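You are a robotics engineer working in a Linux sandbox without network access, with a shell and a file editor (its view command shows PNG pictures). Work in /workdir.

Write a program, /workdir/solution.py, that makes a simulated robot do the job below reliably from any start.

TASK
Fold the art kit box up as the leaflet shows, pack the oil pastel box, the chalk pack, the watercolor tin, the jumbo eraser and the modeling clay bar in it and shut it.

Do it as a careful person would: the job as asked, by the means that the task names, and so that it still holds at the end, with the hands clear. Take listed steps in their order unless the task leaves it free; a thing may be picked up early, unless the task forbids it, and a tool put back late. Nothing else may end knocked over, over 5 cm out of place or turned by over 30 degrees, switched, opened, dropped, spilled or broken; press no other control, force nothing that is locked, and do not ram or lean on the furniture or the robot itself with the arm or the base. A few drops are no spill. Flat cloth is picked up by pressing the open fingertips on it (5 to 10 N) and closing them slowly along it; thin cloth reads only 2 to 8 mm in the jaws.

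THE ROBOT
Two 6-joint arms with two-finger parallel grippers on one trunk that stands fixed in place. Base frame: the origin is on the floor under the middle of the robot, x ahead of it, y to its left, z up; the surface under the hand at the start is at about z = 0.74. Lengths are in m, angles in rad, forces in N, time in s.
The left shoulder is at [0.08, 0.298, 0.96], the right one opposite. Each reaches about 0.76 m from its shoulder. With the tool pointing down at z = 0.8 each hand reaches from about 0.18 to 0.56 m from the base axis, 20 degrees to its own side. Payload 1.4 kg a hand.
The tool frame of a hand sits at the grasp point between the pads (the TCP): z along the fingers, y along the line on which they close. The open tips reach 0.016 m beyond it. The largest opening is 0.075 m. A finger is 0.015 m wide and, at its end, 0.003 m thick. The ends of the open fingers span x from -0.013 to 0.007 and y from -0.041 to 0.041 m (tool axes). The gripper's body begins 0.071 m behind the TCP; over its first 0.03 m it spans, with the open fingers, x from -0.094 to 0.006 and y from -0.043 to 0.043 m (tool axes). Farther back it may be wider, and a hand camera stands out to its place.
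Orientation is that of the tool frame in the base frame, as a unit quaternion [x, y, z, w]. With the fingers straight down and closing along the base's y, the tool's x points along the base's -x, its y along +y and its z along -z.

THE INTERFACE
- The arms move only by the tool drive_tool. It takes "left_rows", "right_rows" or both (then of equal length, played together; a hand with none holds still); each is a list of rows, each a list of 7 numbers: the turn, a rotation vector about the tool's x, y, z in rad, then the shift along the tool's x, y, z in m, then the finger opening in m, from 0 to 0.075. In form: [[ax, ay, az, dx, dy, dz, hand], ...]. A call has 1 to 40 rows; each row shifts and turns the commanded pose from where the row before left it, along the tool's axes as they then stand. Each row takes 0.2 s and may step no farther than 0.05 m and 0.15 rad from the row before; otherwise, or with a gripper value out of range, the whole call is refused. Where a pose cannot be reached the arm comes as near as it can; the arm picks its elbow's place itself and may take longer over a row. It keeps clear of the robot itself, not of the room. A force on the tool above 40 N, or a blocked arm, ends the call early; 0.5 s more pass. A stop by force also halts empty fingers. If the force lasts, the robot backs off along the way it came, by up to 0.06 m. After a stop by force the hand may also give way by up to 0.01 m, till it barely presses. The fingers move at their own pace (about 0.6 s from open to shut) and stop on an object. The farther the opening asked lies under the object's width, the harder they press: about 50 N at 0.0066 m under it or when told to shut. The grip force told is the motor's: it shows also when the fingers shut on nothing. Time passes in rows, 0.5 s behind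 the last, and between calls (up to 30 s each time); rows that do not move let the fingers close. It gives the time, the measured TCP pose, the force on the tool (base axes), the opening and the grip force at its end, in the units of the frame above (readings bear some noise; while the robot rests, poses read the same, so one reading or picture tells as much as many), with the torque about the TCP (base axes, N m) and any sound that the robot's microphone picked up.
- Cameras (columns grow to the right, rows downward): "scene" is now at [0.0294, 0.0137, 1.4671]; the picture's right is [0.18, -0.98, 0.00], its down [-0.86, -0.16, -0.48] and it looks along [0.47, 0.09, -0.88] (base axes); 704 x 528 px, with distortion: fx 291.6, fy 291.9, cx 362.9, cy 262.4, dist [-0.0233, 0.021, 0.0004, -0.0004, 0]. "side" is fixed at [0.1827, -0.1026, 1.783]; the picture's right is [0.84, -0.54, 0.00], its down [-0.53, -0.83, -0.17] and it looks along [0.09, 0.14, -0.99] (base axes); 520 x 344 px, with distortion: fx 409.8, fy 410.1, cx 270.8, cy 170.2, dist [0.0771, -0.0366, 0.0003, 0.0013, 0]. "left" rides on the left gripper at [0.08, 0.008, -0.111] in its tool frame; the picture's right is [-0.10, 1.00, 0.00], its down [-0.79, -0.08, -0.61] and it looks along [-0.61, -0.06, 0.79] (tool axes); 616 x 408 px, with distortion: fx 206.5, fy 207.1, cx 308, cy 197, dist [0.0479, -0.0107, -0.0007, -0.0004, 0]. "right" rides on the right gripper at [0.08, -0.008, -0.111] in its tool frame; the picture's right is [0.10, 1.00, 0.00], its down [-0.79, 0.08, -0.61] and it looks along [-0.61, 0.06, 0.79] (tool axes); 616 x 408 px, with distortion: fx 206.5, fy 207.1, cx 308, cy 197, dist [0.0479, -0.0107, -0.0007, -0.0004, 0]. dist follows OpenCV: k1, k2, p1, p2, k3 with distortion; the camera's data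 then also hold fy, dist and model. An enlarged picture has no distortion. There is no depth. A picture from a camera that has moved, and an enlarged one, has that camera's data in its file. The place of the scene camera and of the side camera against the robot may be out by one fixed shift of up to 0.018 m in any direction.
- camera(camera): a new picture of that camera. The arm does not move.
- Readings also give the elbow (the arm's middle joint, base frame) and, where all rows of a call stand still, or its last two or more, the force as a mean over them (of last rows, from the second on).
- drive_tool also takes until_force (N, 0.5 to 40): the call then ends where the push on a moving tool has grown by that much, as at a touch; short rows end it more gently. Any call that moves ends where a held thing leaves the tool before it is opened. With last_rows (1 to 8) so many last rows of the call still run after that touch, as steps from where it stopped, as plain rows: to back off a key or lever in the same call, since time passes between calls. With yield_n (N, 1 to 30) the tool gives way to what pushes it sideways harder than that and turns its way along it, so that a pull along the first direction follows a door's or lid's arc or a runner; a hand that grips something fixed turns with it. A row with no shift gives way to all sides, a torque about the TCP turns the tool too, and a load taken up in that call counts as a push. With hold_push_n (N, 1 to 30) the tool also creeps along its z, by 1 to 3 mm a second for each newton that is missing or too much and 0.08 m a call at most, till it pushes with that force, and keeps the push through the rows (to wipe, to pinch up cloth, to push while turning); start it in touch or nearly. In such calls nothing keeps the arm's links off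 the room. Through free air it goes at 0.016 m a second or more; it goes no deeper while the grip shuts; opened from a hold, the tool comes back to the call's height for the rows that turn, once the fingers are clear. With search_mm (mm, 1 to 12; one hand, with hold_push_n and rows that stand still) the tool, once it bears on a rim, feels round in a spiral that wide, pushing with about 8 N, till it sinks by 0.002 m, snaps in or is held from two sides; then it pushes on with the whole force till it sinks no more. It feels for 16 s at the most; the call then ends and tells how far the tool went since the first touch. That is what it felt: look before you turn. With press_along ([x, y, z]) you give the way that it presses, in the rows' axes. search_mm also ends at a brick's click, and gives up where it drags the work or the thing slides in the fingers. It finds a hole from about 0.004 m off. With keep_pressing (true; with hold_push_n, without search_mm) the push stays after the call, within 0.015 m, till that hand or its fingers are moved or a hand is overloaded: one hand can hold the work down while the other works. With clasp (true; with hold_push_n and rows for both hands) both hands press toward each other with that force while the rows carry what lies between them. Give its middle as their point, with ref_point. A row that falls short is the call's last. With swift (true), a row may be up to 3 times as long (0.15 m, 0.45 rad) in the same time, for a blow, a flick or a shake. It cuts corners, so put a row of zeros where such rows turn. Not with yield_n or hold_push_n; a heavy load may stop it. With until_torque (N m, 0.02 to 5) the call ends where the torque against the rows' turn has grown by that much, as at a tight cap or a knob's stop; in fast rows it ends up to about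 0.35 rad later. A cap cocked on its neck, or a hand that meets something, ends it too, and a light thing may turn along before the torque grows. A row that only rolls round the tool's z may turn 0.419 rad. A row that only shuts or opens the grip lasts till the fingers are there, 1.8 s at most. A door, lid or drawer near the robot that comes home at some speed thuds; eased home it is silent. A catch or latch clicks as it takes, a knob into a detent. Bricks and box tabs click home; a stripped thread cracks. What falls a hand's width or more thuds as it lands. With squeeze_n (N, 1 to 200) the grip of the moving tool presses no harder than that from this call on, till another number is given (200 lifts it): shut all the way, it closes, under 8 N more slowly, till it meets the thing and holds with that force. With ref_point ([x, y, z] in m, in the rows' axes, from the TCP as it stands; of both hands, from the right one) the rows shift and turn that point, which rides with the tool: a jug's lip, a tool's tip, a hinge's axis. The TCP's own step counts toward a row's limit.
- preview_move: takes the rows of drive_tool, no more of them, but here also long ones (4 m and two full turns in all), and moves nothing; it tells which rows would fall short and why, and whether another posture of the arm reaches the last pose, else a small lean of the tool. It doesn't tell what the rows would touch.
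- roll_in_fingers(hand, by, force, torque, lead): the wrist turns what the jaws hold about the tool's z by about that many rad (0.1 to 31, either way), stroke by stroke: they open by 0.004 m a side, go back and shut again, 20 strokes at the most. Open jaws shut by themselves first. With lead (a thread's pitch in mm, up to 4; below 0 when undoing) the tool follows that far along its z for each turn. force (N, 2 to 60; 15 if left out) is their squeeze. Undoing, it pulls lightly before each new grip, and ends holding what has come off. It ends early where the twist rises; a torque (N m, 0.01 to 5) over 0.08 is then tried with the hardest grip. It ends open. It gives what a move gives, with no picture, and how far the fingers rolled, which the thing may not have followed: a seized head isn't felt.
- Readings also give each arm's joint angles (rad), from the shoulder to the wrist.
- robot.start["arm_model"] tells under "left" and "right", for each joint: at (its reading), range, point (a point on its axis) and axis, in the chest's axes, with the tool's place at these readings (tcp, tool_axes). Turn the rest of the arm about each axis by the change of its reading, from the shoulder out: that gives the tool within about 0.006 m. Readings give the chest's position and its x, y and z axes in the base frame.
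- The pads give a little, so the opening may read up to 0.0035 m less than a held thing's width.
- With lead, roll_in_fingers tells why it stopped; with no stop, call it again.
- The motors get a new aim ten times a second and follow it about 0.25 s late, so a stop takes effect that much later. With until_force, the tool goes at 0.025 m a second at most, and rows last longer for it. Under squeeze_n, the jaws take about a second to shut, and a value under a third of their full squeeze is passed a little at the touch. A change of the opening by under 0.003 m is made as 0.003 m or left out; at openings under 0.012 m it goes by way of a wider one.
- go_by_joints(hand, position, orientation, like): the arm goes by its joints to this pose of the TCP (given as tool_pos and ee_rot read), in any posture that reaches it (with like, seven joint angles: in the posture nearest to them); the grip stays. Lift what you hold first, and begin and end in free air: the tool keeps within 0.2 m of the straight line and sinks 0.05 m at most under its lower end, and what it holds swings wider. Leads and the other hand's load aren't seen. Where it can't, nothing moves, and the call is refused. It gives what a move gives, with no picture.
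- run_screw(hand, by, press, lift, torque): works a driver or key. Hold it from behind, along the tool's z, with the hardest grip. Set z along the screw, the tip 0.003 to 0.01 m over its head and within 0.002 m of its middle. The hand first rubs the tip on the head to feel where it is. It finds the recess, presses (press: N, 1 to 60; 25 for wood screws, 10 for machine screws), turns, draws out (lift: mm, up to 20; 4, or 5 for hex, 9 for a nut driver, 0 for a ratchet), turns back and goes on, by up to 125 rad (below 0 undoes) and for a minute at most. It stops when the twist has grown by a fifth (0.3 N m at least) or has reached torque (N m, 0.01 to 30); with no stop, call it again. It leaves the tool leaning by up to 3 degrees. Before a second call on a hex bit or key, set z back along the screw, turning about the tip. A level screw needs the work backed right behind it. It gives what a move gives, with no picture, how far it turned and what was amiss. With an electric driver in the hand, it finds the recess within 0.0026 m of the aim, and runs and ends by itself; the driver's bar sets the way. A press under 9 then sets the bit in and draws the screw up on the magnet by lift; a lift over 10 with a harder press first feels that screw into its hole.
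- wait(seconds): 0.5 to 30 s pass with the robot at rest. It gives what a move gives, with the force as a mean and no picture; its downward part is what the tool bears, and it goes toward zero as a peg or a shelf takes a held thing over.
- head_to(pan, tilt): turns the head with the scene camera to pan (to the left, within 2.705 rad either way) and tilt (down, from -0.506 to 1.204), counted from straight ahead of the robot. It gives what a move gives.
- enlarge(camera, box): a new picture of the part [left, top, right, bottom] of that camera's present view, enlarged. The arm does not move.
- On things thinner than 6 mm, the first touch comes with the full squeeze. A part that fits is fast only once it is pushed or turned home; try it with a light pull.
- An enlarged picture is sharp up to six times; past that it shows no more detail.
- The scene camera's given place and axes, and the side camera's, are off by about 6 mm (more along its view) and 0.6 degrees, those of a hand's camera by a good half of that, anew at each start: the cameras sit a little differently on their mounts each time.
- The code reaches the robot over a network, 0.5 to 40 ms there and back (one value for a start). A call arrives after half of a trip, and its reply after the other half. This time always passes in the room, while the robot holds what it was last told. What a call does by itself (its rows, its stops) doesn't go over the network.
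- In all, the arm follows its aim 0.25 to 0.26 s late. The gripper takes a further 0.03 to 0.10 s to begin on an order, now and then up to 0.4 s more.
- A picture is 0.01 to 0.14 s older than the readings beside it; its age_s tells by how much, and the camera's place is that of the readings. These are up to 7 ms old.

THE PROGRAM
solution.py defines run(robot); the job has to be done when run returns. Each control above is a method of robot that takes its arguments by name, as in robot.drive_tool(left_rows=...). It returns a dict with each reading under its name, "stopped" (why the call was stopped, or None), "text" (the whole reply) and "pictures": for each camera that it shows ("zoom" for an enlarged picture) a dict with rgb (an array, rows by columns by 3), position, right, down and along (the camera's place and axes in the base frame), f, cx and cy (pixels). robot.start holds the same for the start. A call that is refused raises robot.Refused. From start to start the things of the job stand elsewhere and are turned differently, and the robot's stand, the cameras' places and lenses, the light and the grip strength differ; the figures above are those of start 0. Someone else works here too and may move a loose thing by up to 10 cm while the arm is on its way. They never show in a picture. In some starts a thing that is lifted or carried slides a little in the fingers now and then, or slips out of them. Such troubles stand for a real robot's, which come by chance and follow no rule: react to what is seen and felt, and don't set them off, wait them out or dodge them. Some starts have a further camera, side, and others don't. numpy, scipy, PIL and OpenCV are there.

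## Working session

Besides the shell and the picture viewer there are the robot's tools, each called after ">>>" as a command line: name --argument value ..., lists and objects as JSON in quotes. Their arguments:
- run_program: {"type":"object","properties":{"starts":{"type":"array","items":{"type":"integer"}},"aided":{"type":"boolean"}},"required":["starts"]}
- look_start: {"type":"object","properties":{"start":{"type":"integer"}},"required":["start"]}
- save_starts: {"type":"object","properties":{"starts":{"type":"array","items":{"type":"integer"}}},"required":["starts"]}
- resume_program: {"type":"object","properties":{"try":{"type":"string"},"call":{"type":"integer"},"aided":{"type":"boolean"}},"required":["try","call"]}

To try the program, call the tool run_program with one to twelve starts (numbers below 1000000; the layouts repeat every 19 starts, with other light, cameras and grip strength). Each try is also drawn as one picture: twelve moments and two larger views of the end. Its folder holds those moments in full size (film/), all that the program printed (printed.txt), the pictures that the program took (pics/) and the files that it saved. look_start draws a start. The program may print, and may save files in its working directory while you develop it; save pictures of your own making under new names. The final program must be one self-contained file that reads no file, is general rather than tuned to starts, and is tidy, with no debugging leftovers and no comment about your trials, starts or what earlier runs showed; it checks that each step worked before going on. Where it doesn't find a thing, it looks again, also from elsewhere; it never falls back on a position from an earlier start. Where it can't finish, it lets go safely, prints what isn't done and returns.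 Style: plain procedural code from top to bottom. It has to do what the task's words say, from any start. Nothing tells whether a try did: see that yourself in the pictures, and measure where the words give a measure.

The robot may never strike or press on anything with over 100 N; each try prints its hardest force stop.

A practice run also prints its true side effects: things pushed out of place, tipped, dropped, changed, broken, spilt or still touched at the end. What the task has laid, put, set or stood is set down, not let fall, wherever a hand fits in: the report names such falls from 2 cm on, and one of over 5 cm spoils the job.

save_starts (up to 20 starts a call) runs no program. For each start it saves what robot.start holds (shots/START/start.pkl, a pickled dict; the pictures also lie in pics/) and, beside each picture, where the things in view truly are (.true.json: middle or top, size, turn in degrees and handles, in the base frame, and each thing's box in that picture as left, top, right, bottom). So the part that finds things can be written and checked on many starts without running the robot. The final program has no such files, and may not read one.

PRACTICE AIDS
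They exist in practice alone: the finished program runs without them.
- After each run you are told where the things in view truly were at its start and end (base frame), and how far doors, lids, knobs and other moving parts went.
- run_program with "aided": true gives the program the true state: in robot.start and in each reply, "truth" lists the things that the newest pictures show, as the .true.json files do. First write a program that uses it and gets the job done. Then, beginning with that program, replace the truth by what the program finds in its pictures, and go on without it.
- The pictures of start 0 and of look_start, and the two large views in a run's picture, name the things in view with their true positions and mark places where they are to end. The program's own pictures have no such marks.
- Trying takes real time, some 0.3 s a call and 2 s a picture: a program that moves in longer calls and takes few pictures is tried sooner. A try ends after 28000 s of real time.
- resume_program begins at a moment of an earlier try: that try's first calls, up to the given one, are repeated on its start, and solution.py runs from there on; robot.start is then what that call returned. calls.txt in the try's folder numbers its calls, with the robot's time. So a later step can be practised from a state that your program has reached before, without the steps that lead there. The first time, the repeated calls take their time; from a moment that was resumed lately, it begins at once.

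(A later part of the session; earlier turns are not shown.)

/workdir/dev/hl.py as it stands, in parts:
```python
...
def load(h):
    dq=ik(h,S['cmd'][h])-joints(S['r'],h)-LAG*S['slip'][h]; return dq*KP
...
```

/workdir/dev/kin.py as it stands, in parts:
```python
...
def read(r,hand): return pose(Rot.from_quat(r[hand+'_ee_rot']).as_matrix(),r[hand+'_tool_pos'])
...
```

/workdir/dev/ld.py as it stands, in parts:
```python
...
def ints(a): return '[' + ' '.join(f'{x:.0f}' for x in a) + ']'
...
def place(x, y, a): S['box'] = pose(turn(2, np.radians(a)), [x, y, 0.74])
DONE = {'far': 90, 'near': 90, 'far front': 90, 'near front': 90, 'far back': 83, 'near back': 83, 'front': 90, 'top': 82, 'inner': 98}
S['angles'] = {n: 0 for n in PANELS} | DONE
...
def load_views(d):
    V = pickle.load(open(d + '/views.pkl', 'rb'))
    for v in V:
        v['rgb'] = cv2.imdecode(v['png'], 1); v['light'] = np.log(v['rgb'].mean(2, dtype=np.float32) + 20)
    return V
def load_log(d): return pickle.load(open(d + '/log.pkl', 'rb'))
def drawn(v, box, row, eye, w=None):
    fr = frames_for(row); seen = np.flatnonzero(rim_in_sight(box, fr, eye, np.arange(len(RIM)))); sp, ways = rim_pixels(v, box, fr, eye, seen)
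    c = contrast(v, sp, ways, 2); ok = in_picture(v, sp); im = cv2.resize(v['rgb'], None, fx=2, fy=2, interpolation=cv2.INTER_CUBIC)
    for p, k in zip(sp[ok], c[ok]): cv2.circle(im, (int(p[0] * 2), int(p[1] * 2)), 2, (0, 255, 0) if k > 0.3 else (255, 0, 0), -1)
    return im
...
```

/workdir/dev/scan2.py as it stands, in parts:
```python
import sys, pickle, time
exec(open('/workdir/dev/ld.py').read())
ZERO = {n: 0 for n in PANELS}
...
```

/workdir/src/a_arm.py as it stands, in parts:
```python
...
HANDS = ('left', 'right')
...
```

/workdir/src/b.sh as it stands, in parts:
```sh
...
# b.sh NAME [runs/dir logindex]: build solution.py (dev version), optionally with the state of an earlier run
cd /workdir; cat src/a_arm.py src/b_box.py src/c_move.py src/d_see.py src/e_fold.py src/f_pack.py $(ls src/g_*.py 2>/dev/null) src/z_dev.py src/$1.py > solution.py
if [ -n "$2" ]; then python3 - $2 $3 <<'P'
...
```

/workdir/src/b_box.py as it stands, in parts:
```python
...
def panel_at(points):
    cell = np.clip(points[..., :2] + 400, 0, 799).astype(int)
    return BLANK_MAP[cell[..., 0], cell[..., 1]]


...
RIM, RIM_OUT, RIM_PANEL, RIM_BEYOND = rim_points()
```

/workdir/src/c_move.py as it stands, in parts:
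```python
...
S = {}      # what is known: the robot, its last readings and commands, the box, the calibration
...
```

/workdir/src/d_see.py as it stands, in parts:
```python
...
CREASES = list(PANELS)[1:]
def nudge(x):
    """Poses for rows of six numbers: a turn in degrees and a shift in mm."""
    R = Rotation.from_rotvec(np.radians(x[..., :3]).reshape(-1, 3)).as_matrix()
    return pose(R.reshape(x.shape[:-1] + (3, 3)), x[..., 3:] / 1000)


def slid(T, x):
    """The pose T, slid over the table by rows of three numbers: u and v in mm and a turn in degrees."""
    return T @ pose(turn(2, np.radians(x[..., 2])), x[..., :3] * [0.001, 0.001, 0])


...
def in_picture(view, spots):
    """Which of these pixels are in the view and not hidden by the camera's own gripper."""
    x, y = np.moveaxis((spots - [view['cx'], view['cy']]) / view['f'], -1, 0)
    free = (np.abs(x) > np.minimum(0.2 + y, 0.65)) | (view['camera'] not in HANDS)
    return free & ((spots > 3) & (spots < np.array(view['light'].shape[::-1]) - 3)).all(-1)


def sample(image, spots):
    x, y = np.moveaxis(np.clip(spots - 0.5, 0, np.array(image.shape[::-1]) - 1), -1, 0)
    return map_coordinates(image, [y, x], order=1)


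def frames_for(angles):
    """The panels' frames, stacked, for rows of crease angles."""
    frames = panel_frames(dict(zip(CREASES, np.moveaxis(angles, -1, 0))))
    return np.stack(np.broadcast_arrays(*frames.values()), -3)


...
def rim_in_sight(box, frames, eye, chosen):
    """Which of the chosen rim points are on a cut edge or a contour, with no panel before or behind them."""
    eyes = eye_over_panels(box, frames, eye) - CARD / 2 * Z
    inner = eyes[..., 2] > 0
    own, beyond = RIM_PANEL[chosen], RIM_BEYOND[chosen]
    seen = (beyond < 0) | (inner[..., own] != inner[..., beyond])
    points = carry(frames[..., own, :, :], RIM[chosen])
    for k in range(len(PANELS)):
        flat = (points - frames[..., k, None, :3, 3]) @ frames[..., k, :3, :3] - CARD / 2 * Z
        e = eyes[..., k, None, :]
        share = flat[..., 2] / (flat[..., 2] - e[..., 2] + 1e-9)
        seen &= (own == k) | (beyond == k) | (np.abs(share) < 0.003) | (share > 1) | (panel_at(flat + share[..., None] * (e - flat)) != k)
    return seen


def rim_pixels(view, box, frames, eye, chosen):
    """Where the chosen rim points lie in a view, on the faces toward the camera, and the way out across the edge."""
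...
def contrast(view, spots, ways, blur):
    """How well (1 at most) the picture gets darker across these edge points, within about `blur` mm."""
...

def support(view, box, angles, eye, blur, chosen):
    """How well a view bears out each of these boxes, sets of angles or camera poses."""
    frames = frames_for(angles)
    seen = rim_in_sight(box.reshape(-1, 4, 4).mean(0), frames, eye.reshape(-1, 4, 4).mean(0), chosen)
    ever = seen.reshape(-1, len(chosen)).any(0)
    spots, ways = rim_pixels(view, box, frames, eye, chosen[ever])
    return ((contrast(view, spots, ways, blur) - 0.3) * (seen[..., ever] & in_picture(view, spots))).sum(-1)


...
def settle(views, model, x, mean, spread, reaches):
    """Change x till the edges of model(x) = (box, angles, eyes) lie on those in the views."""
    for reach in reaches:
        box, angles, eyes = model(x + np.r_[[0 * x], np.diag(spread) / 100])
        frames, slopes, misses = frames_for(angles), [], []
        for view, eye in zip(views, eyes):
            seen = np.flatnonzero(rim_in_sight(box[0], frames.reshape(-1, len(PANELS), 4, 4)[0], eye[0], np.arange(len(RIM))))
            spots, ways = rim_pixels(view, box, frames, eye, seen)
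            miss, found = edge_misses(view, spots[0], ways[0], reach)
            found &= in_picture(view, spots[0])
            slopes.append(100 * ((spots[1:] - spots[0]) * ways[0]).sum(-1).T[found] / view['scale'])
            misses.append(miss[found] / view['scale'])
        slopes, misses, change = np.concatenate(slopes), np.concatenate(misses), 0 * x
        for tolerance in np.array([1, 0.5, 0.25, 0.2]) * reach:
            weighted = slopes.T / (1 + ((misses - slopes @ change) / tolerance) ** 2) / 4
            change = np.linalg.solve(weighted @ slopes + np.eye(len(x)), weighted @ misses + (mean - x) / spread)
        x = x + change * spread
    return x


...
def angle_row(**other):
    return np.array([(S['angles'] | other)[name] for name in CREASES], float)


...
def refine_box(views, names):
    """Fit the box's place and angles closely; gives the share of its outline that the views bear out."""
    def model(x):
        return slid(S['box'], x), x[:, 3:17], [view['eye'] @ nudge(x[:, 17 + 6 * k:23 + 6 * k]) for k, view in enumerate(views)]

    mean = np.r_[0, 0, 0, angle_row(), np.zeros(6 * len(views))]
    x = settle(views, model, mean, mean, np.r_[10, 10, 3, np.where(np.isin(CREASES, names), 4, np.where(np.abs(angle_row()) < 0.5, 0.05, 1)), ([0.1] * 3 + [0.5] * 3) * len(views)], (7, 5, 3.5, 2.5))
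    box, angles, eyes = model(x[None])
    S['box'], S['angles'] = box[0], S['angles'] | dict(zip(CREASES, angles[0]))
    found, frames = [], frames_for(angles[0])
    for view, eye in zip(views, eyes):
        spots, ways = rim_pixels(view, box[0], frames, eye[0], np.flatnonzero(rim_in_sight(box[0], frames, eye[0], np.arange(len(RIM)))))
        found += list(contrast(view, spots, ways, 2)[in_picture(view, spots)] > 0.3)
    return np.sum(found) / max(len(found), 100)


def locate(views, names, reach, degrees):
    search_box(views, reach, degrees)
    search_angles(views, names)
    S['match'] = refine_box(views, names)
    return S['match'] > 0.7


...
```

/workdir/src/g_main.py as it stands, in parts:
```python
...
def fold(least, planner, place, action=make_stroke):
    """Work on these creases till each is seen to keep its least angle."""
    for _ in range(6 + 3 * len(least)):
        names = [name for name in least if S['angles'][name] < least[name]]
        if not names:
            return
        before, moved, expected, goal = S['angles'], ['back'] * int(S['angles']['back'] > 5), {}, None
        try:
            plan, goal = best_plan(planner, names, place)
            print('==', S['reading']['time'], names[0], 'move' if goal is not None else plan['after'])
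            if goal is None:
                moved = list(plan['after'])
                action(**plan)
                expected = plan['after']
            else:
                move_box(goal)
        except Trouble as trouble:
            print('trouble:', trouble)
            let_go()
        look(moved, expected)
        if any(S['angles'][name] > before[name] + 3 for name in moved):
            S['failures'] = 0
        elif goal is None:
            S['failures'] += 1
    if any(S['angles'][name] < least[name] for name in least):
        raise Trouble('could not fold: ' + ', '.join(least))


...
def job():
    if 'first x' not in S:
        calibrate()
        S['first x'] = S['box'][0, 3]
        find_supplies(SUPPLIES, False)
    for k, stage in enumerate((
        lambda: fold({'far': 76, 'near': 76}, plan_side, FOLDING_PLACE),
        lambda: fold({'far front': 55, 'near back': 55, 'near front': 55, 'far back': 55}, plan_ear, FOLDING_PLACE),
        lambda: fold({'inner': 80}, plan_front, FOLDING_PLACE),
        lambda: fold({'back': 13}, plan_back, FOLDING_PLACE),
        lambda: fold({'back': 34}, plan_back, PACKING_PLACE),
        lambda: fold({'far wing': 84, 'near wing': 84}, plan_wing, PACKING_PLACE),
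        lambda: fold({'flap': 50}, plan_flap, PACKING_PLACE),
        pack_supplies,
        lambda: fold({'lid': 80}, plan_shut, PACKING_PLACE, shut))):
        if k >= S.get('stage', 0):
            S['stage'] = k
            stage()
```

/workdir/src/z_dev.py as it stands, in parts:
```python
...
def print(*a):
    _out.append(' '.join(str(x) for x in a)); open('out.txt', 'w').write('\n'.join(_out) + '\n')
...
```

View /tmp/m.png

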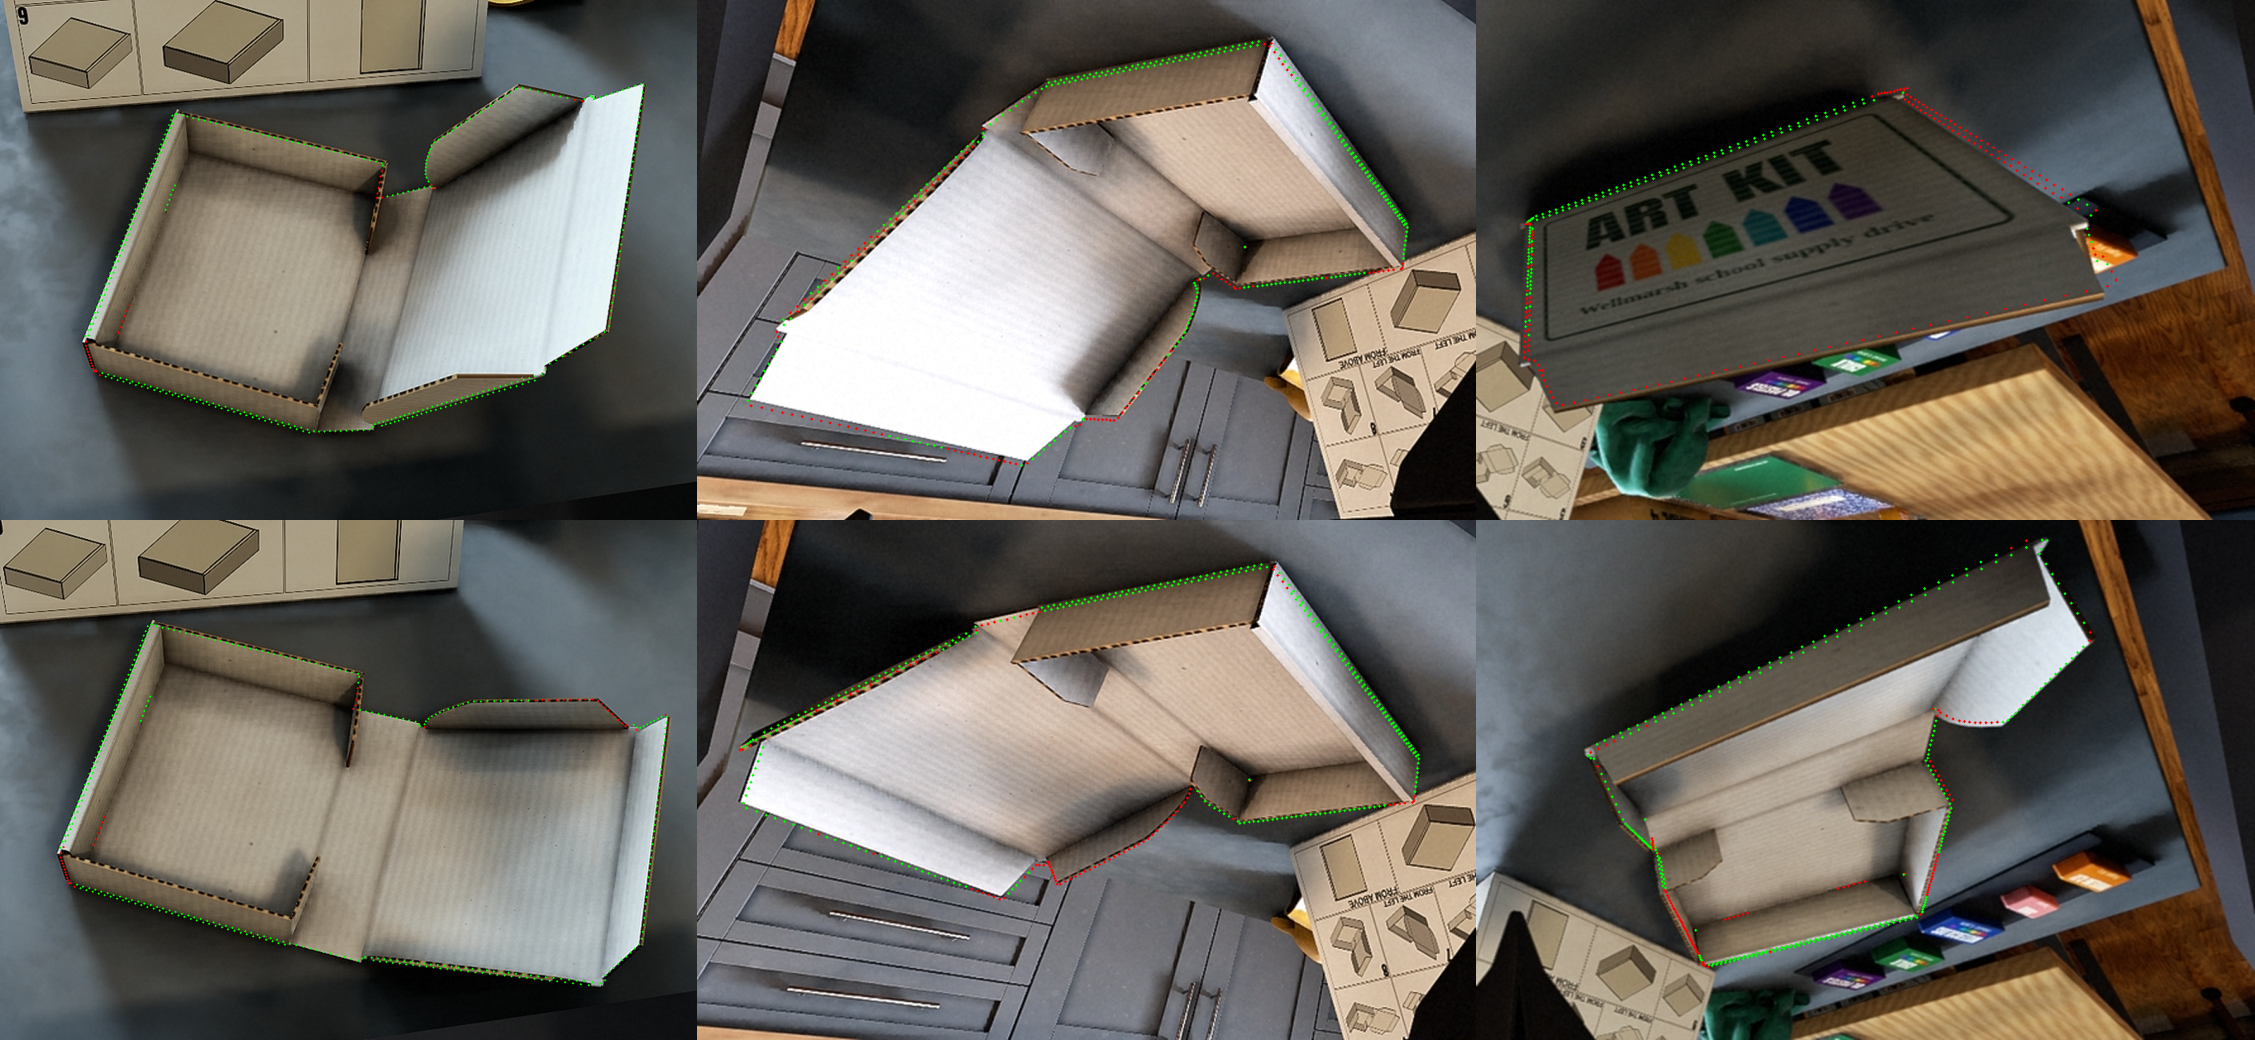

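```bash
cd /workdir; ls runs/*/looks.pkl; cp -r src bak/src_0440; cat > dev/looks.py <<'E'
"""replay the looks of some runs offline"""
exec(open('/workdir/dev/ld.py').read())
import os
quiet=os.environ.get('Q'); tot=0; nbad=0; ms=[]
for d in sys.argv[1:]:
    d,_,sel=d.partition(':'); L=load_log(d); W=load_views(d); K=pickle.load(open(d+'/looks.pkl','rb')); S.update(L[-1]['S']); print(d)
    prev=None
    for i,k in enumerate(K):
        if sel and i not in eval(sel) or k['truebox'] is None: continue
        e=dict(k['expected']); names=k.get('names') or list(e)
        for s in ('far','near'):
            if e.get(s)==86: e|={s+' front':-28,s+' back':-28}
        old=k['old']|{n:K[i-1]['true'][n] for n in CREASES if i and abs(k['old'][n]-K[i-1]['true'][n])>7}
        S['box']=k['oldbox']; S['angles']=old|e
        if e.get('inner')==97: e|=dict.fromkeys(('far','near','far front','near front'),90); S['angles']|=e; names=list(e)
        t=time.time(); ok=locate(W[k['views'][0]:k['views'][0]+3],names,24,8); T=k['true']; tot+=time.time()-t
        d_=np.linalg.inv(k['gauge']@k['truebox'])@S['box']; ms.append(S['match'])
        bad=[n for n in CREASES if abs(S['angles'][n]-T[n])>6]; nbad+=len(bad)
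        if bad or not quiet or S['match']<0.78 or np.abs(d_[:2,3]).max()>0.003: print(i,f"m{S['match']:.2f} {time.time()-t:.1f}s",' '.join(f"{n.replace(' ','_')}={a:.0f}({T[n]:.0f})" for n,a in S['angles'].items() if n!='floor' and (n in e and not quiet or n in bad)),'err',ints(d_[:2,3]*1000),round(np.degrees(d_[1,0]),1))
print('n',len(ms),'bad',nbad,'time',round(tot),'match',np.percentile(ms,[0,10,50]))
E
Q=1 python3 dev/looks.py runs/083_start9 runs/084_start9 runs/086_start9 runs/087_start9 > /tmp/o1.txt 2>&1 & Q=1 python3 dev/looks.py runs/088_start9 "runs/089_start9:range(9)" "runs/091_start9:range(11)" > /tmp/o2.txt 2>&1; wait; cat /tmp/o1.txt /tmp/o2.txt
```

```text
runs/083_start24/looks.pkl
runs/083_start9/looks.pkl
runs/084_start9/looks.pkl
runs/085_start9/looks.pkl
runs/086_start9/looks.pkl
runs/087_start9/looks.pkl
runs/088_start9/looks.pkl
runs/089_start9/looks.pkl
runs/090_start9/looks.pkl
runs/091_start9/looks.pkl
runs/083_start9
4 m0.93 1.3s far_front=99(82) err [0 0] -0.6
9 m0.94 1.3s front=27(36) top=17(1) err [1 -1] -0.7
10 m0.97 0.7s top=14(1) err [1 -1] -0.7
11 m0.95 0.8s top=7(1) err [0 -1] -0.6
15 m0.96 0.8s top=12(1) inner=-6(1) err [1 -1] -0.7
16 m0.95 0.8s top=12(1) inner=-6(1) err [1 -1] -0.6
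runs/084_start9
0 m0.98 2.2s top=8(-0) err [1 -0] -0.7
2 m0.97 0.5s top=51(3) inner=3(49) err [1 0] -0.7
3 m0.97 0.8s top=58(8) inner=1(50) err [1 -1] -0.7
4 m0.97 0.6s top=59(9) inner=1(50) err [1 -1] -0.7
5 m0.97 0.6s top=66(16) inner=-0(50) err [1 -1] -0.7
6 m0.96 0.6s top=69(22) inner=2(50) err [1 -1] -0.7
7 m0.96 0.6s top=71(26) inner=3(50) err [1 -1] -0.7
8 m0.96 0.8s top=77(28) inner=-0(50) err [1 -1] -0.7
9 m0.96 0.6s top=78(31) inner=1(50) err [1 -0] -0.7
runs/086_start9
1 m0.93 0.5s top=54(48) err [1 -1] -0.1
2 m0.93 1.0s top=66(52) inner=-1(14) far_front=82(98) near_front=90(83) err [1 -1] -0.3
3 m0.96 1.0s far_front=104(90) err [0 -1] -0.9
runs/087_start9
0 m0.92 1.3s far_front=98(90) near_front=81(90) err [0 -0] -0.9
n 40 bad 34 time 37 match [0.92 0.93 0.96]
runs/088_start9
0 m0.94 1.9s far_front=98(90) near_front=82(90) err [-0 1] -0.4
2 m0.59 0.5s back=23(15) err [0 -1] -1.0
3 m0.86 1.8s far_back=77(83) near_front=82(90) err [0 1] -0.4
4 m0.85 2.3s back=25(40) far_back=77(85) err [1 1] -0.4
6 m0.87 0.5s far_back=77(84) err [1 1] -0.8
9 m0.85 0.4s far_back=77(84) err [1 2] -0.4
10 m0.84 0.5s far_back=78(84) err [0 2] -0.4
11 m0.84 0.4s far_back=77(84) err [1 1] -0.5
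12 m0.85 0.6s far_back=77(84) err [1 1] -0.6
13 m0.85 0.5s far_back=77(84) err [2 1] -0.5
14 m0.84 0.3s far_back=77(84) err [1 0] -0.7
15 m0.85 0.6s far_back=78(84) err [1 1] -0.6
16 m0.86 0.5s far_back=78(84) err [1 1] -0.6
runs/089_start9
0 m0.94 1.4s far_front=98(90) near_front=82(90) err [0 1] 0.1
1 m0.66 0.6s  err [1 2] -0.9
4 m0.87 1.2s back=42(90) far_back=81(90) near_back=84(90) err [0 1] -0.1
runs/091_start9
0 m0.29 1.2s back=42(12) lid=11(20) far_front=98(90) near_front=81(90) err [0 -119] -0.5
4 m0.87 1.2s near_back=84(90) err [0 1] -0.6
7 m0.71 1.2s back=53(42) lid=7(19) near_wing=48(69) err [-4 2] -1.1
8 m0.82 1.2s near_wing=109(69) err [-1 0] -0.4
n 37 bad 30 time 44 match [0.29 0.77 0.85]
```

```bash
cd /workdir; cat > /tmp/t8.py <<'E'
exec(open('/workdir/dev/ld.py').read())
for d in ('083_start9','086_start9','087_start9','089_start9','091_start9'):
    L=load_log('/workdir/runs/'+d); out=[]
    for i,e in enumerate(L):
        if e['name']!='drive_tool' or 'S' not in e: continue
        for h in HANDS:
            f=np.linalg.norm(e['S']['aim'][h]['f'][:3]); F=np.linalg.norm(e['r'][h+'_force'])
            if F>f+9 and F>24: out.append(f"{i}{h[0]}:{f:.0f}>{F:.0f}")
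    print(d,' '.join(out))
L=load_log('/workdir/runs/091_start9')
for i in (2,3,4,5,6,19,20,21): print(i,L[i]['r'].get('left_force'),L[i]['r'].get('right_force'),L[i]['r'].get('left_joint angles'), L[i]['r'].get('left_tool_pos'),L[i]['r'].get('stopped'))
E
python3 /tmp/t8.py
```

```text
083_start9 
086_start9 42l:14>26 43l:14>25
087_start9 
089_start9 
091_start9 
2 [-3.0, 1.8, 24.9] [0.8, 0.2, 1.0] [0.909, 1.169, 0.0, 0.883, 0.916, 1.422, -0.251] [0.3605, -0.109, 0.7589] None
3 [-2.9, 1.7, 25.0] [2.2, -4.2, -3.0] [0.909, 1.169, 0.0, 0.883, 0.916, 1.422, -0.251] [0.3604, -0.1088, 0.7587] None
4 [6.2, -7.3, 2.3] [-0.6, -0.2, -0.1] [0.908, 1.157, 0.0, 0.89, 0.909, 1.398, -0.246] [0.3593, -0.1122, 0.7638] stopped in row 23 (left hand): the force on the tool passed its limit at 40 N (the readings are from after the stop); the commanded pose is now the measured one
5 [-0.2, -1.1, -2.8] [2.9, 0.1, 1.6] [0.892, 1.066, 0.0, 0.883, 1.028, 1.401, -0.269] [0.3598, -0.0984, 0.8095] None
6 [0.6, -1.8, -1.7] [0.3, 0.7, -3.3] [0.892, 1.066, 0.0, 0.883, 1.028, 1.401, -0.269] [0.36, -0.0984, 0.8096] None
19 [1.0, -1.5, 23.5] [-0.4, 0.0, 0.5] [0.833, 1.204, 0.0, 0.817, 1.03, 1.707, 1.028] [0.3942, -0.0893, 0.7569] None
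20 [0.0, -1.3, 23.9] [2.5, -3.4, -1.3] [0.833, 1.206, 0.0, 0.817, 1.03, 1.707, 1.028] [0.3941, -0.0893, 0.7568] None
21 [-2.3, 1.5, 25.6] [-3.0, -2.0, -14.0] [0.833, 1.201, 0.0, 0.812, 1.035, 1.7, 1.028] [0.3936, -0.0907, 0.7602] None
```

```bash
cd /workdir; cat > /tmp/sub.py <<'E'
def sub(f,a,b,n=1):
    s=open('/workdir/src/'+f).read(); assert s.count(a)>=1,(f,a); s=s.replace(a,b) if n==0 else s.replace(a,b,n); open('/workdir/src/'+f,'w').write(s)
E
python3 - <<'E'
exec(open('/tmp/sub.py').read())
sub('d_see.py','''    """Which of the chosen rim points are on a cut edge or a contour, with no panel before or behind them."""''',
'''    """Which of the chosen rim points are seen on the box's outline, and which on a cut edge before another panel."""''')
sub('d_see.py','''    seen = (beyond < 0) | (inner[..., own] != inner[..., beyond])
''','''    seen, backed = (beyond < 0) | (inner[..., own] != inner[..., beyond]), False
''')
sub('d_see.py','''        seen &= (own == k) | (beyond == k) | (np.abs(share) < 0.003) | (share > 1) | (panel_at(flat + share[..., None] * (e - flat)) != k)
    return seen
''','''        in_line = (own != k) & (beyond != k) & (share < 1) & (panel_at(flat + share[..., None] * (e - flat)) == k)
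        seen, backed = seen & ~(in_line & (share > 0.003)), backed | in_line & (share < -0.003)
    return seen & ~backed, seen & backed & (beyond < 0)
''')
sub('d_see.py','''def support(view''','''def streak(view, spots, ways, blur):
    """How well (1 at most) a line of any shade runs through these points, within about `blur` mm."""
    shades = [sample(view['light'], spots + k * max(blur, 3) * view['scale'] * ways) for k in np.linspace(-1, 1, 7)]
    return np.minimum(np.abs(np.diff(shades, axis=0)).sum(0) / 0.6, 1)


def support(view''')
sub('d_see.py','''    seen = rim_in_sight(box.reshape(-1, 4, 4).mean(0), frames, eye.reshape(-1, 4, 4).mean(0), chosen)
    ever = seen.reshape(-1, len(chosen)).any(0)
    spots, ways = rim_pixels(view, box, frames, eye, chosen[ever])
    return ((contrast(view, spots, ways, blur) - 0.3) * (seen[..., ever] & in_picture(view, spots))).sum(-1)
''','''    outer, inner = rim_in_sight(box.reshape(-1, 4, 4).mean(0), frames, eye.reshape(-1, 4, 4).mean(0), chosen)
    ever = (outer | inner).reshape(-1, len(chosen)).any(0)
    spots, ways = rim_pixels(view, box, frames, eye, chosen[ever])
    marks = (contrast(view, spots, ways, blur) - 0.3) * outer[..., ever]
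    if inner.any():
        marks += (streak(view, spots, ways, blur) - 0.4) * inner[..., ever]
    return (marks * in_picture(view, spots)).sum(-1)
''')
sub('d_see.py',"eye[0], np.arange(len(RIM))))\n            spots","eye[0], np.arange(len(RIM)))[0])\n            spots")
sub('d_see.py',"np.flatnonzero(rim_in_sight(box[0], frames, eye[0], np.arange(len(RIM)))))","np.flatnonzero(rim_in_sight(box[0], frames, eye[0], np.arange(len(RIM)))[0]))")
s=open('/workdir/dev/ld.py').read().replace("np.flatnonzero(rim_in_sight(box, fr, eye, np.arange(len(RIM))))","np.flatnonzero(np.any(rim_in_sight(box, fr, eye, np.arange(len(RIM))), 0))"); open('/workdir/dev/ld.py','w').write(s)
E
cat > /tmp/t9.py <<'E'
exec(open('/workdir/dev/ld.py').read())
d='/workdir/runs/091_start9'; L=load_log(d); W=load_views(d); K=pickle.load(open(d+'/looks.pkl','rb')); S.update(L[-1]['S'])
al=np.arange(len(RIM))
for i in (5,6,7,9):
    k=K[i]; row=np.array([k['true'][n] for n in CREASES],float); B=k['gauge']@k['truebox']; vs=W[k['views'][0]:k['views'][0]+3]
    for v in vs:
        fr=frames_for(row); o,n=rim_in_sight(B,fr,v['eye'],al); sp,wa=rim_pixels(v,B,fr,v['eye'],al); ok=in_picture(v,sp)
        if (n&ok).any(): print(i,v['camera'],(o&ok).sum(),(n&ok).sum(),'streak true',np.percentile(streak(v,sp,wa,2.5)[n&ok],[10,50,90]),'off',np.percentile(np.r_[streak(v,sp+wa*9*v['scale'],wa,2.5)[n&ok],streak(v,sp-wa*9*v['scale'],wa,2.5)[n&ok]],[10,50,90]), 'contrast',contrast(v,sp,wa,2.5)[o&ok].mean().round(2))
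    for w in ('near wing','far wing'):
        rows=np.tile(row,(15,1)); rows[:,CREASES.index(w)]=np.arange(0,120,8)
        sc=[support(v,B,rows,v['eye'],2.5,al) for v in vs]
        print('  ',w,round(k['true'][w]),ints(sum(sc)-sum(sc).max()),[int(s.argmax()*8) for s in sc])
E
python3 /tmp/t9.py
```

```text
5 scene 388 128 streak true [0.68 1.   1.  ] off [0.22 0.4  0.89] contrast 0.89
5 left 370 96 streak true [0.36 1.   1.  ] off [0.09 0.19 1.  ] contrast 0.85
5 right 285 1 streak true [0.17 0.17 0.17] off [0.14 0.17 0.19] contrast 0.44
   near wing 0 [0 -12 -53 -59 -70 -72 -70 -91 -129 -150 -152 -154 -156 -158 -159] [0, 0, 8]
   far wing 71 [-67 -52 -61 -72 -69 -61 -58 -46 -28 0 -29 -46 -60 -66 -74] [72, 8, 88]
6 scene 388 128 streak true [0.67 1.   1.  ] off [0.2  0.41 0.93] contrast 0.87
6 left 370 96 streak true [0.47 1.   1.  ] off [0.07 0.17 0.96] contrast 0.87
6 right 277 1 streak true [0.72 0.72 0.72] off [0.24 0.58 0.92] contrast 0.43
   near wing 0 [0 -37 -52 -59 -75 -78 -67 -109 -118 -138 -139 -139 -140 -143 -144] [0, 0, 8]
   far wing 98 [-57 -56 -45 -44 -43 -44 -47 -43 -36 -35 -26 -30 -3 0 -48] [104, 96, 96]
7 scene 410 168 streak true [0.6 1.  1. ] off [0.16 0.36 0.86] contrast 0.89
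7 left 392 136 streak true [0.24 1.   1.  ] off [0.06 0.19 1.  ] contrast 0.64
7 right 298 7 streak true [0.13 0.68 1.  ] off [0.19 0.79 1.  ] contrast 0.38
   near wing 69 [-81 -74 -83 -92 -96 -93 -59 -28 -35 0 -44 -53 -56 -57 -57] [56, 72, 8]
   far wing 98 [-47 -34 -36 -38 -42 -44 -41 -36 -35 -27 -28 -24 0 -6 -46] [96, 104, 104]
9 scene 410 168 streak true [0.68 1.   1.  ] off [0.16 0.37 0.81] contrast 0.84
9 left 399 124 streak true [0.67 1.   1.  ] off [0.07 0.17 1.  ] contrast 0.73
9 right 390 173 streak true [0.19 0.55 1.  ] off [0.07 0.26 1.  ] contrast 0.62
   near wing 69 [-190 -190 -185 -186 -184 -169 -163 -142 -107 0 -64 -87 -94 -96 -99] [72, 72, 72]
   far wing 98 [-51 -50 -49 -48 -48 -47 -47 -46 -47 -49 -51 -50 -24 0 -58] [104, 104, 96]
```

```bash
cd /workdir; cat > /tmp/reg.sh <<'E'
cd /workdir; export OMP_NUM_THREADS=1; Q=1 python3 dev/looks.py runs/083_start9 "runs/084_start9:[0,1]" runs/086_start9 runs/087_start9 runs/083_start24 > /tmp/o1.txt 2>&1 & Q=1 python3 dev/looks.py "runs/088_start9:range(6)" "runs/089_start9:range(9)" "runs/091_start9:range(1,11)" > /tmp/o2.txt 2>&1; wait; cat /tmp/o1.txt /tmp/o2.txt
E
bash /tmp/reg.sh
```

```text
runs/083_start9
9 m0.94 0.8s front=27(36) top=17(1) err [1 -1] -0.7
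10 m0.97 0.9s top=14(1) err [1 -1] -0.7
11 m0.95 0.8s top=7(1) err [0 -1] -0.6
runs/084_start9
0 m0.98 2.2s top=8(-0) err [1 -0] -0.7
runs/086_start9
1 m0.93 0.9s top=54(48) err [1 -1] -0.1
2 m0.93 1.5s top=66(52) inner=-1(14) far_front=82(98) err [1 -1] -0.3
3 m0.95 1.5s far_front=100(90) near_front=99(90) err [0 -1] -0.9
runs/087_start9
0 m0.92 2.1s far_front=98(90) near_front=81(90) err [0 -0] -0.9
runs/083_start24
5 m0.97 0.7s far_front=92(83) err [0 2] -0.4
13 m0.96 0.7s top=9(1) err [1 0] -0.5
16 m0.95 0.8s top=8(1) err [1 1] -0.5
n 50 bad 16 time 51 match [0.92 0.93 0.96]
runs/088_start9
0 m0.94 1.9s far_front=98(90) near_front=82(90) err [-0 1] -0.4
2 m0.59 0.6s back=23(15) err [0 -1] -1.0
3 m0.86 1.8s far_back=77(83) near_front=82(90) err [0 1] -0.4
4 m0.86 1.9s back=24(40) far_back=77(85) err [1 2] -0.3
runs/089_start9
0 m0.94 2.0s far_front=98(90) near_front=82(90) err [0 1] 0.1
1 m0.66 0.6s  err [1 2] -0.9
4 m0.87 1.9s back=42(90) far_back=81(90) near_back=84(90) err [0 1] -0.1
runs/091_start9
4 m0.87 2.1s near_back=84(90) err [-0 1] -0.5
7 m0.74 2.1s lid=13(19) err [-4 3] -0.8
n 25 bad 14 time 46 match [0.59 0.78 0.87]
```

```bash
cd /workdir; cat > /tmp/t9.py <<'E'
exec(open('/workdir/dev/ld.py').read())
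al=np.arange(len(RIM))
for d,sel in (('088_start9',range(6)),('089_start9',range(6)),('091_start9',range(1,11))):
  d='/workdir/runs/'+d; L=load_log(d); W=load_views(d); K=pickle.load(open(d+'/looks.pkl','rb')); S.update(L[-1]['S'])
  for i in sel:
    k=K[i]; vs=W[k['views'][0]:k['views'][0]+3]; s=''
    S['box']=k['oldbox']; S['angles']=k['old']|k['expected']; locate(vs,k['names'],24,8)
    for row,B in ((np.array([k['true'][n] for n in CREASES],float),k['gauge']@k['truebox']),(angle_row(),S['box'])):
      for v in vs:
        fr=frames_for(row); o,n=rim_in_sight(B,fr,v['eye'],al); sp,wa=rim_pixels(v,B,fr,v['eye'],al); ok=in_picture(v,sp)
        s+=f" {(contrast(v,sp,wa,2)[o&ok]>0.3).mean():.2f}/{(contrast(v,sp,-wa,2)[o&ok]>0.3).mean():.2f}"
      s+=f" b{row[CREASES.index('back')]:.0f} l{row[CREASES.index('lid')]:.0f} |"
    print(d[-10:-7],i,s,round(S['match'],2))
E
python3 /tmp/t9.py
```

```text
088 0  0.95/0.01 0.63/0.05 0.84/0.04 b15 l21 | 0.93/0.05 0.81/0.02 0.80/0.01 b14 l23 | 0.94
088 1  0.94/0.01 0.82/0.01 0.66/0.10 b24 l23 | 0.91/0.03 0.81/0.02 0.74/0.06 b24 l24 | 0.92
088 2  0.93/0.04 0.66/0.02 0.77/0.05 b15 l22 | 0.65/0.03 0.62/0.05 0.35/0.04 b23 l26 | 0.58
088 3  0.92/0.03 0.75/0.04 0.55/0.17 b28 l22 | 0.91/0.05 0.82/0.03 0.54/0.20 b27 l24 | 0.87
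088 4  0.60/0.07 0.62/0.02 0.35/0.13 b40 l22 | 0.90/0.06 0.97/0.00 0.62/0.20 b24 l24 | 0.86
088 5  0.93/0.03 0.84/0.04 0.54/0.20 b26 l22 | 0.91/0.06 0.94/0.02 0.58/0.19 b25 l24 | 0.85
089 0  0.94/0.01 0.95/0.01 0.83/0.04 b19 l21 | 0.92/0.05 0.98/0.01 0.80/0.01 b20 l20 | 0.94
089 1  0.93/0.03 0.96/0.01 0.65/0.12 b14 l21 | 0.65/0.06 0.65/0.05 0.51/0.04 b19 l23 | 0.66
089 2  0.91/0.04 0.89/0.04 0.90/0.04 b9 l22 | 0.94/0.03 0.75/0.07 0.94/0.02 b9 l22 | 0.94
089 3  0.91/0.05 0.94/0.03 0.52/0.20 b27 l22 | 0.92/0.06 0.94/0.04 0.57/0.15 b26 l24 | 0.85
089 4  0.62/0.10 0.59/0.05 0.51/0.12 b90 l25 | 0.91/0.06 0.81/0.07 0.62/0.14 b42 l25 | 0.87
089 5  0.93/0.05 0.92/0.05 0.48/0.07 b38 l24 | 0.94/0.06 0.90/0.03 0.57/0.08 b38 l25 | 0.86
091 1  0.95/0.01 0.84/0.01 0.84/0.06 b12 l20 | 0.88/0.08 0.99/0.00 0.88/0.02 b11 l20 | 0.91
091 2  0.94/0.02 0.72/0.04 0.60/0.11 b26 l23 | 0.88/0.07 0.82/0.02 0.66/0.10 b25 l23 | 0.89
091 3  0.93/0.03 0.78/0.05 0.58/0.16 b24 l22 | 0.85/0.05 0.92/0.03 0.62/0.11 b21 l26 | 0.88
091 4  0.93/0.03 0.77/0.05 0.53/0.22 b42 l24 | 0.88/0.06 0.82/0.05 0.62/0.11 b43 l23 | 0.87
091 5  0.93/0.03 0.88/0.05 0.61/0.14 b43 l23 | 0.87/0.07 0.94/0.03 0.68/0.13 b43 l23 | 0.87
091 6  0.91/0.04 0.90/0.04 0.62/0.17 b42 l23 | 0.92/0.07 0.92/0.04 0.66/0.16 b43 l23 | 0.88
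091 7  0.92/0.04 0.71/0.08 0.47/0.07 b42 l19 | 0.59/0.23 0.71/0.06 0.42/0.29 b47 l13 | 0.74
091 8  0.92/0.04 0.68/0.14 0.59/0.11 b36 l19 | 0.92/0.06 0.72/0.12 0.62/0.10 b36 l20 | 0.83
091 9  0.88/0.06 0.77/0.14 0.73/0.10 b3 l22 | 0.91/0.06 0.73/0.13 0.74/0.06 b5 l20 | 0.88
091 10  0.86/0.09 0.70/0.14 0.66/0.12 b3 l21 | 0.91/0.07 0.72/0.14 0.71/0.09 b5 l19 | 0.85
```

```bash
cd /workdir; cat > /tmp/t9.py <<'E'
exec(open('/workdir/dev/ld.py').read())
for d,sel in (('083_start24',range(0,17,3)),('089_start9',(0,1,2,3,5)),('091_start9',range(1,12))):
  d='/workdir/runs/'+d; L=load_log(d); W=load_views(d); K=pickle.load(open(d+'/looks.pkl','rb')); S.update(L[-1]['S'])
  for i in sel:
    k=K[i]; vs=W[k['views'][0]:k['views'][0]+3]; row=np.array([k['true'][n] for n in CREASES],float); B=k['gauge']@k['truebox']
    x=settle(vs[:1],lambda x:(slid(B,x),row,[vs[0]['eye']@nudge(0*np.c_[x,x])]),np.zeros(3),np.zeros(3),np.array([5,5,2.]),(5,3.5,2.5,2.5)); B=slid(B,x); s=str(x.round(1))
    for v in vs[1:]:
        y=settle([v],lambda y:(slid(B,0*y),row,[v['eye']@nudge(y)]),np.zeros(6),np.zeros(6),np.array([1,1,1,2,2,2.]),(7,5,3.5,2.5,2.5)); s+=' '+str(y.round(1))
    print(d[-10:-7],i,s)
E
python3 /tmp/t9.py
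```

```text
83_ 0 [-0.1 -0.1 -0. ] [-0.4  0.   0.3 -4.4 -0.9  1.3] [-0.4  0.1  0.1  1.1 -2.9 -1.1]
83_ 3 [ 0.1  0.3 -0.3] [-0.3 -0.   0.2 -4.3 -0.6  1. ] [-0.5  0.2  0.3  0.3 -3.5 -0.3]
83_ 6 [-0.4  0.4 -0.4] [-0.3  0.1  0.1 -4.1  0.2  1.9] [-0.6  0.1 -0.1  0.3 -3.3 -0.6]
83_ 9 [ 0.4  0.5 -0.4] [-0.3  0.   0.1 -3.9  0.1  1.8] [-0.4  0.1  0.2 -0.1 -3.1 -0.4]
83_ 12 [ 0.6  0.6 -0.4] [-0.3  0.1  0.1 -4.  -0.1  2. ] [-0.4  0.2  0.2  0.2 -2.9 -0.4]
83_ 15 [ 0.8  0.7 -0.5] [-0.2 -0.   0.1 -2.8  0.2  1.5] [-0.4  0.   0.1  0.7 -2.8 -0.4]
089 0 [ 1.   0.5 -0.1] [-0.3 -0.   0.  -1.5 -0.3  1.2] [-0.2  0.   0.2  1.5 -1.9  0.5]
089 1 [ 0.6  0.4 -0.3] [-0.3 -0.1  0.1 -1.   0.6  1.2] [-0.2  0.2 -0.   1.4 -2.  -0.4]
089 2 [ 0.6  0.3 -0.4] [-0.3 -0.1  0.2 -0.9  0.8  0.7] [-0.3 -0.1  0.1  1.8 -3.1 -1.5]
089 3 [ 1.   0.  -0.2] [-0.3 -0.1  0.3 -0.8  0.4  0.6] [-0.5  0.4 -0.2  0.1 -3.5  1.2]
089 5 [ 0.8  0.4 -0.3] [-0.4 -0.   0.3 -0.8  0.4  0.1] [-0.6  0.4 -0.1 -0.6 -3.9  1.6]
091 1 [-0.1  0.4 -0.5] [-0.2 -0.   0.1 -1.3  0.2  0.9] [-0.2  0.1 -0.2  2.  -1.4 -0.5]
091 2 [ 0.4 -0.  -0.6] [-0.4 -0.1  0.  -0.8 -0.3  0.3] [-0.3  0.   0.2  1.6 -3.2 -1. ]
091 3 [ 0.2  0.6 -0.3] [-0.3 -0.1  0.1 -0.6  0.2  0.7] [-0.6  0.2 -0.   1.2 -4.2 -1.2]
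091 4 [-0.   0.4 -0.7] [-0.4 -0.2  0.1 -0.7 -0.1  0.2] [-0.4  0.4 -0.5  0.1 -1.8  0.7]
091 5 [ 0.6  0.5 -0.3] [-0.2 -0.1  0.  -0.9 -0.2  0.2] [-0.2  0.1 -0.3  0.3 -1.3 -0.9]
091 6 [ 0.1  0.3 -0.7] [-0.3 -0.1  0.1 -0.7  0.1  0. ] [-0.3  0.3 -0.2  1.1 -2.   2.6]
091 7 [ 0.8  0.8 -0.4] [-0.4  0.   0.  -1.1 -0.1 -1. ] [-0.2  0.3 -0.1  1.4 -3.1  1.8]
091 8 [ 0.   0.3 -0.3] [-0.3  0.  -0.  -1.2 -0.1 -0.6] [-0.6 -0.  -0.2  1.6 -4.1 -0.3]
091 9 [ 0.7  0.3 -0.5] [-0.4  0.1  0.1 -1.7 -0.1 -1.2] [-0.2  0.3 -0.2  1.4 -1.3 -0.1]
091 10 [ 0.1  0.5 -0.8] [-0.4  0.1  0.1 -1.6 -0.2 -1.2] [-0.2  0.1 -0.4  2.  -1.6 -0.2]
091 11 [ 0.   0.5 -0.8] [-0.4  0.1  0.1 -1.7 -0.2 -1. ] [-0.3  0.2 -0.3  1.5 -1.9 -0.3]
```

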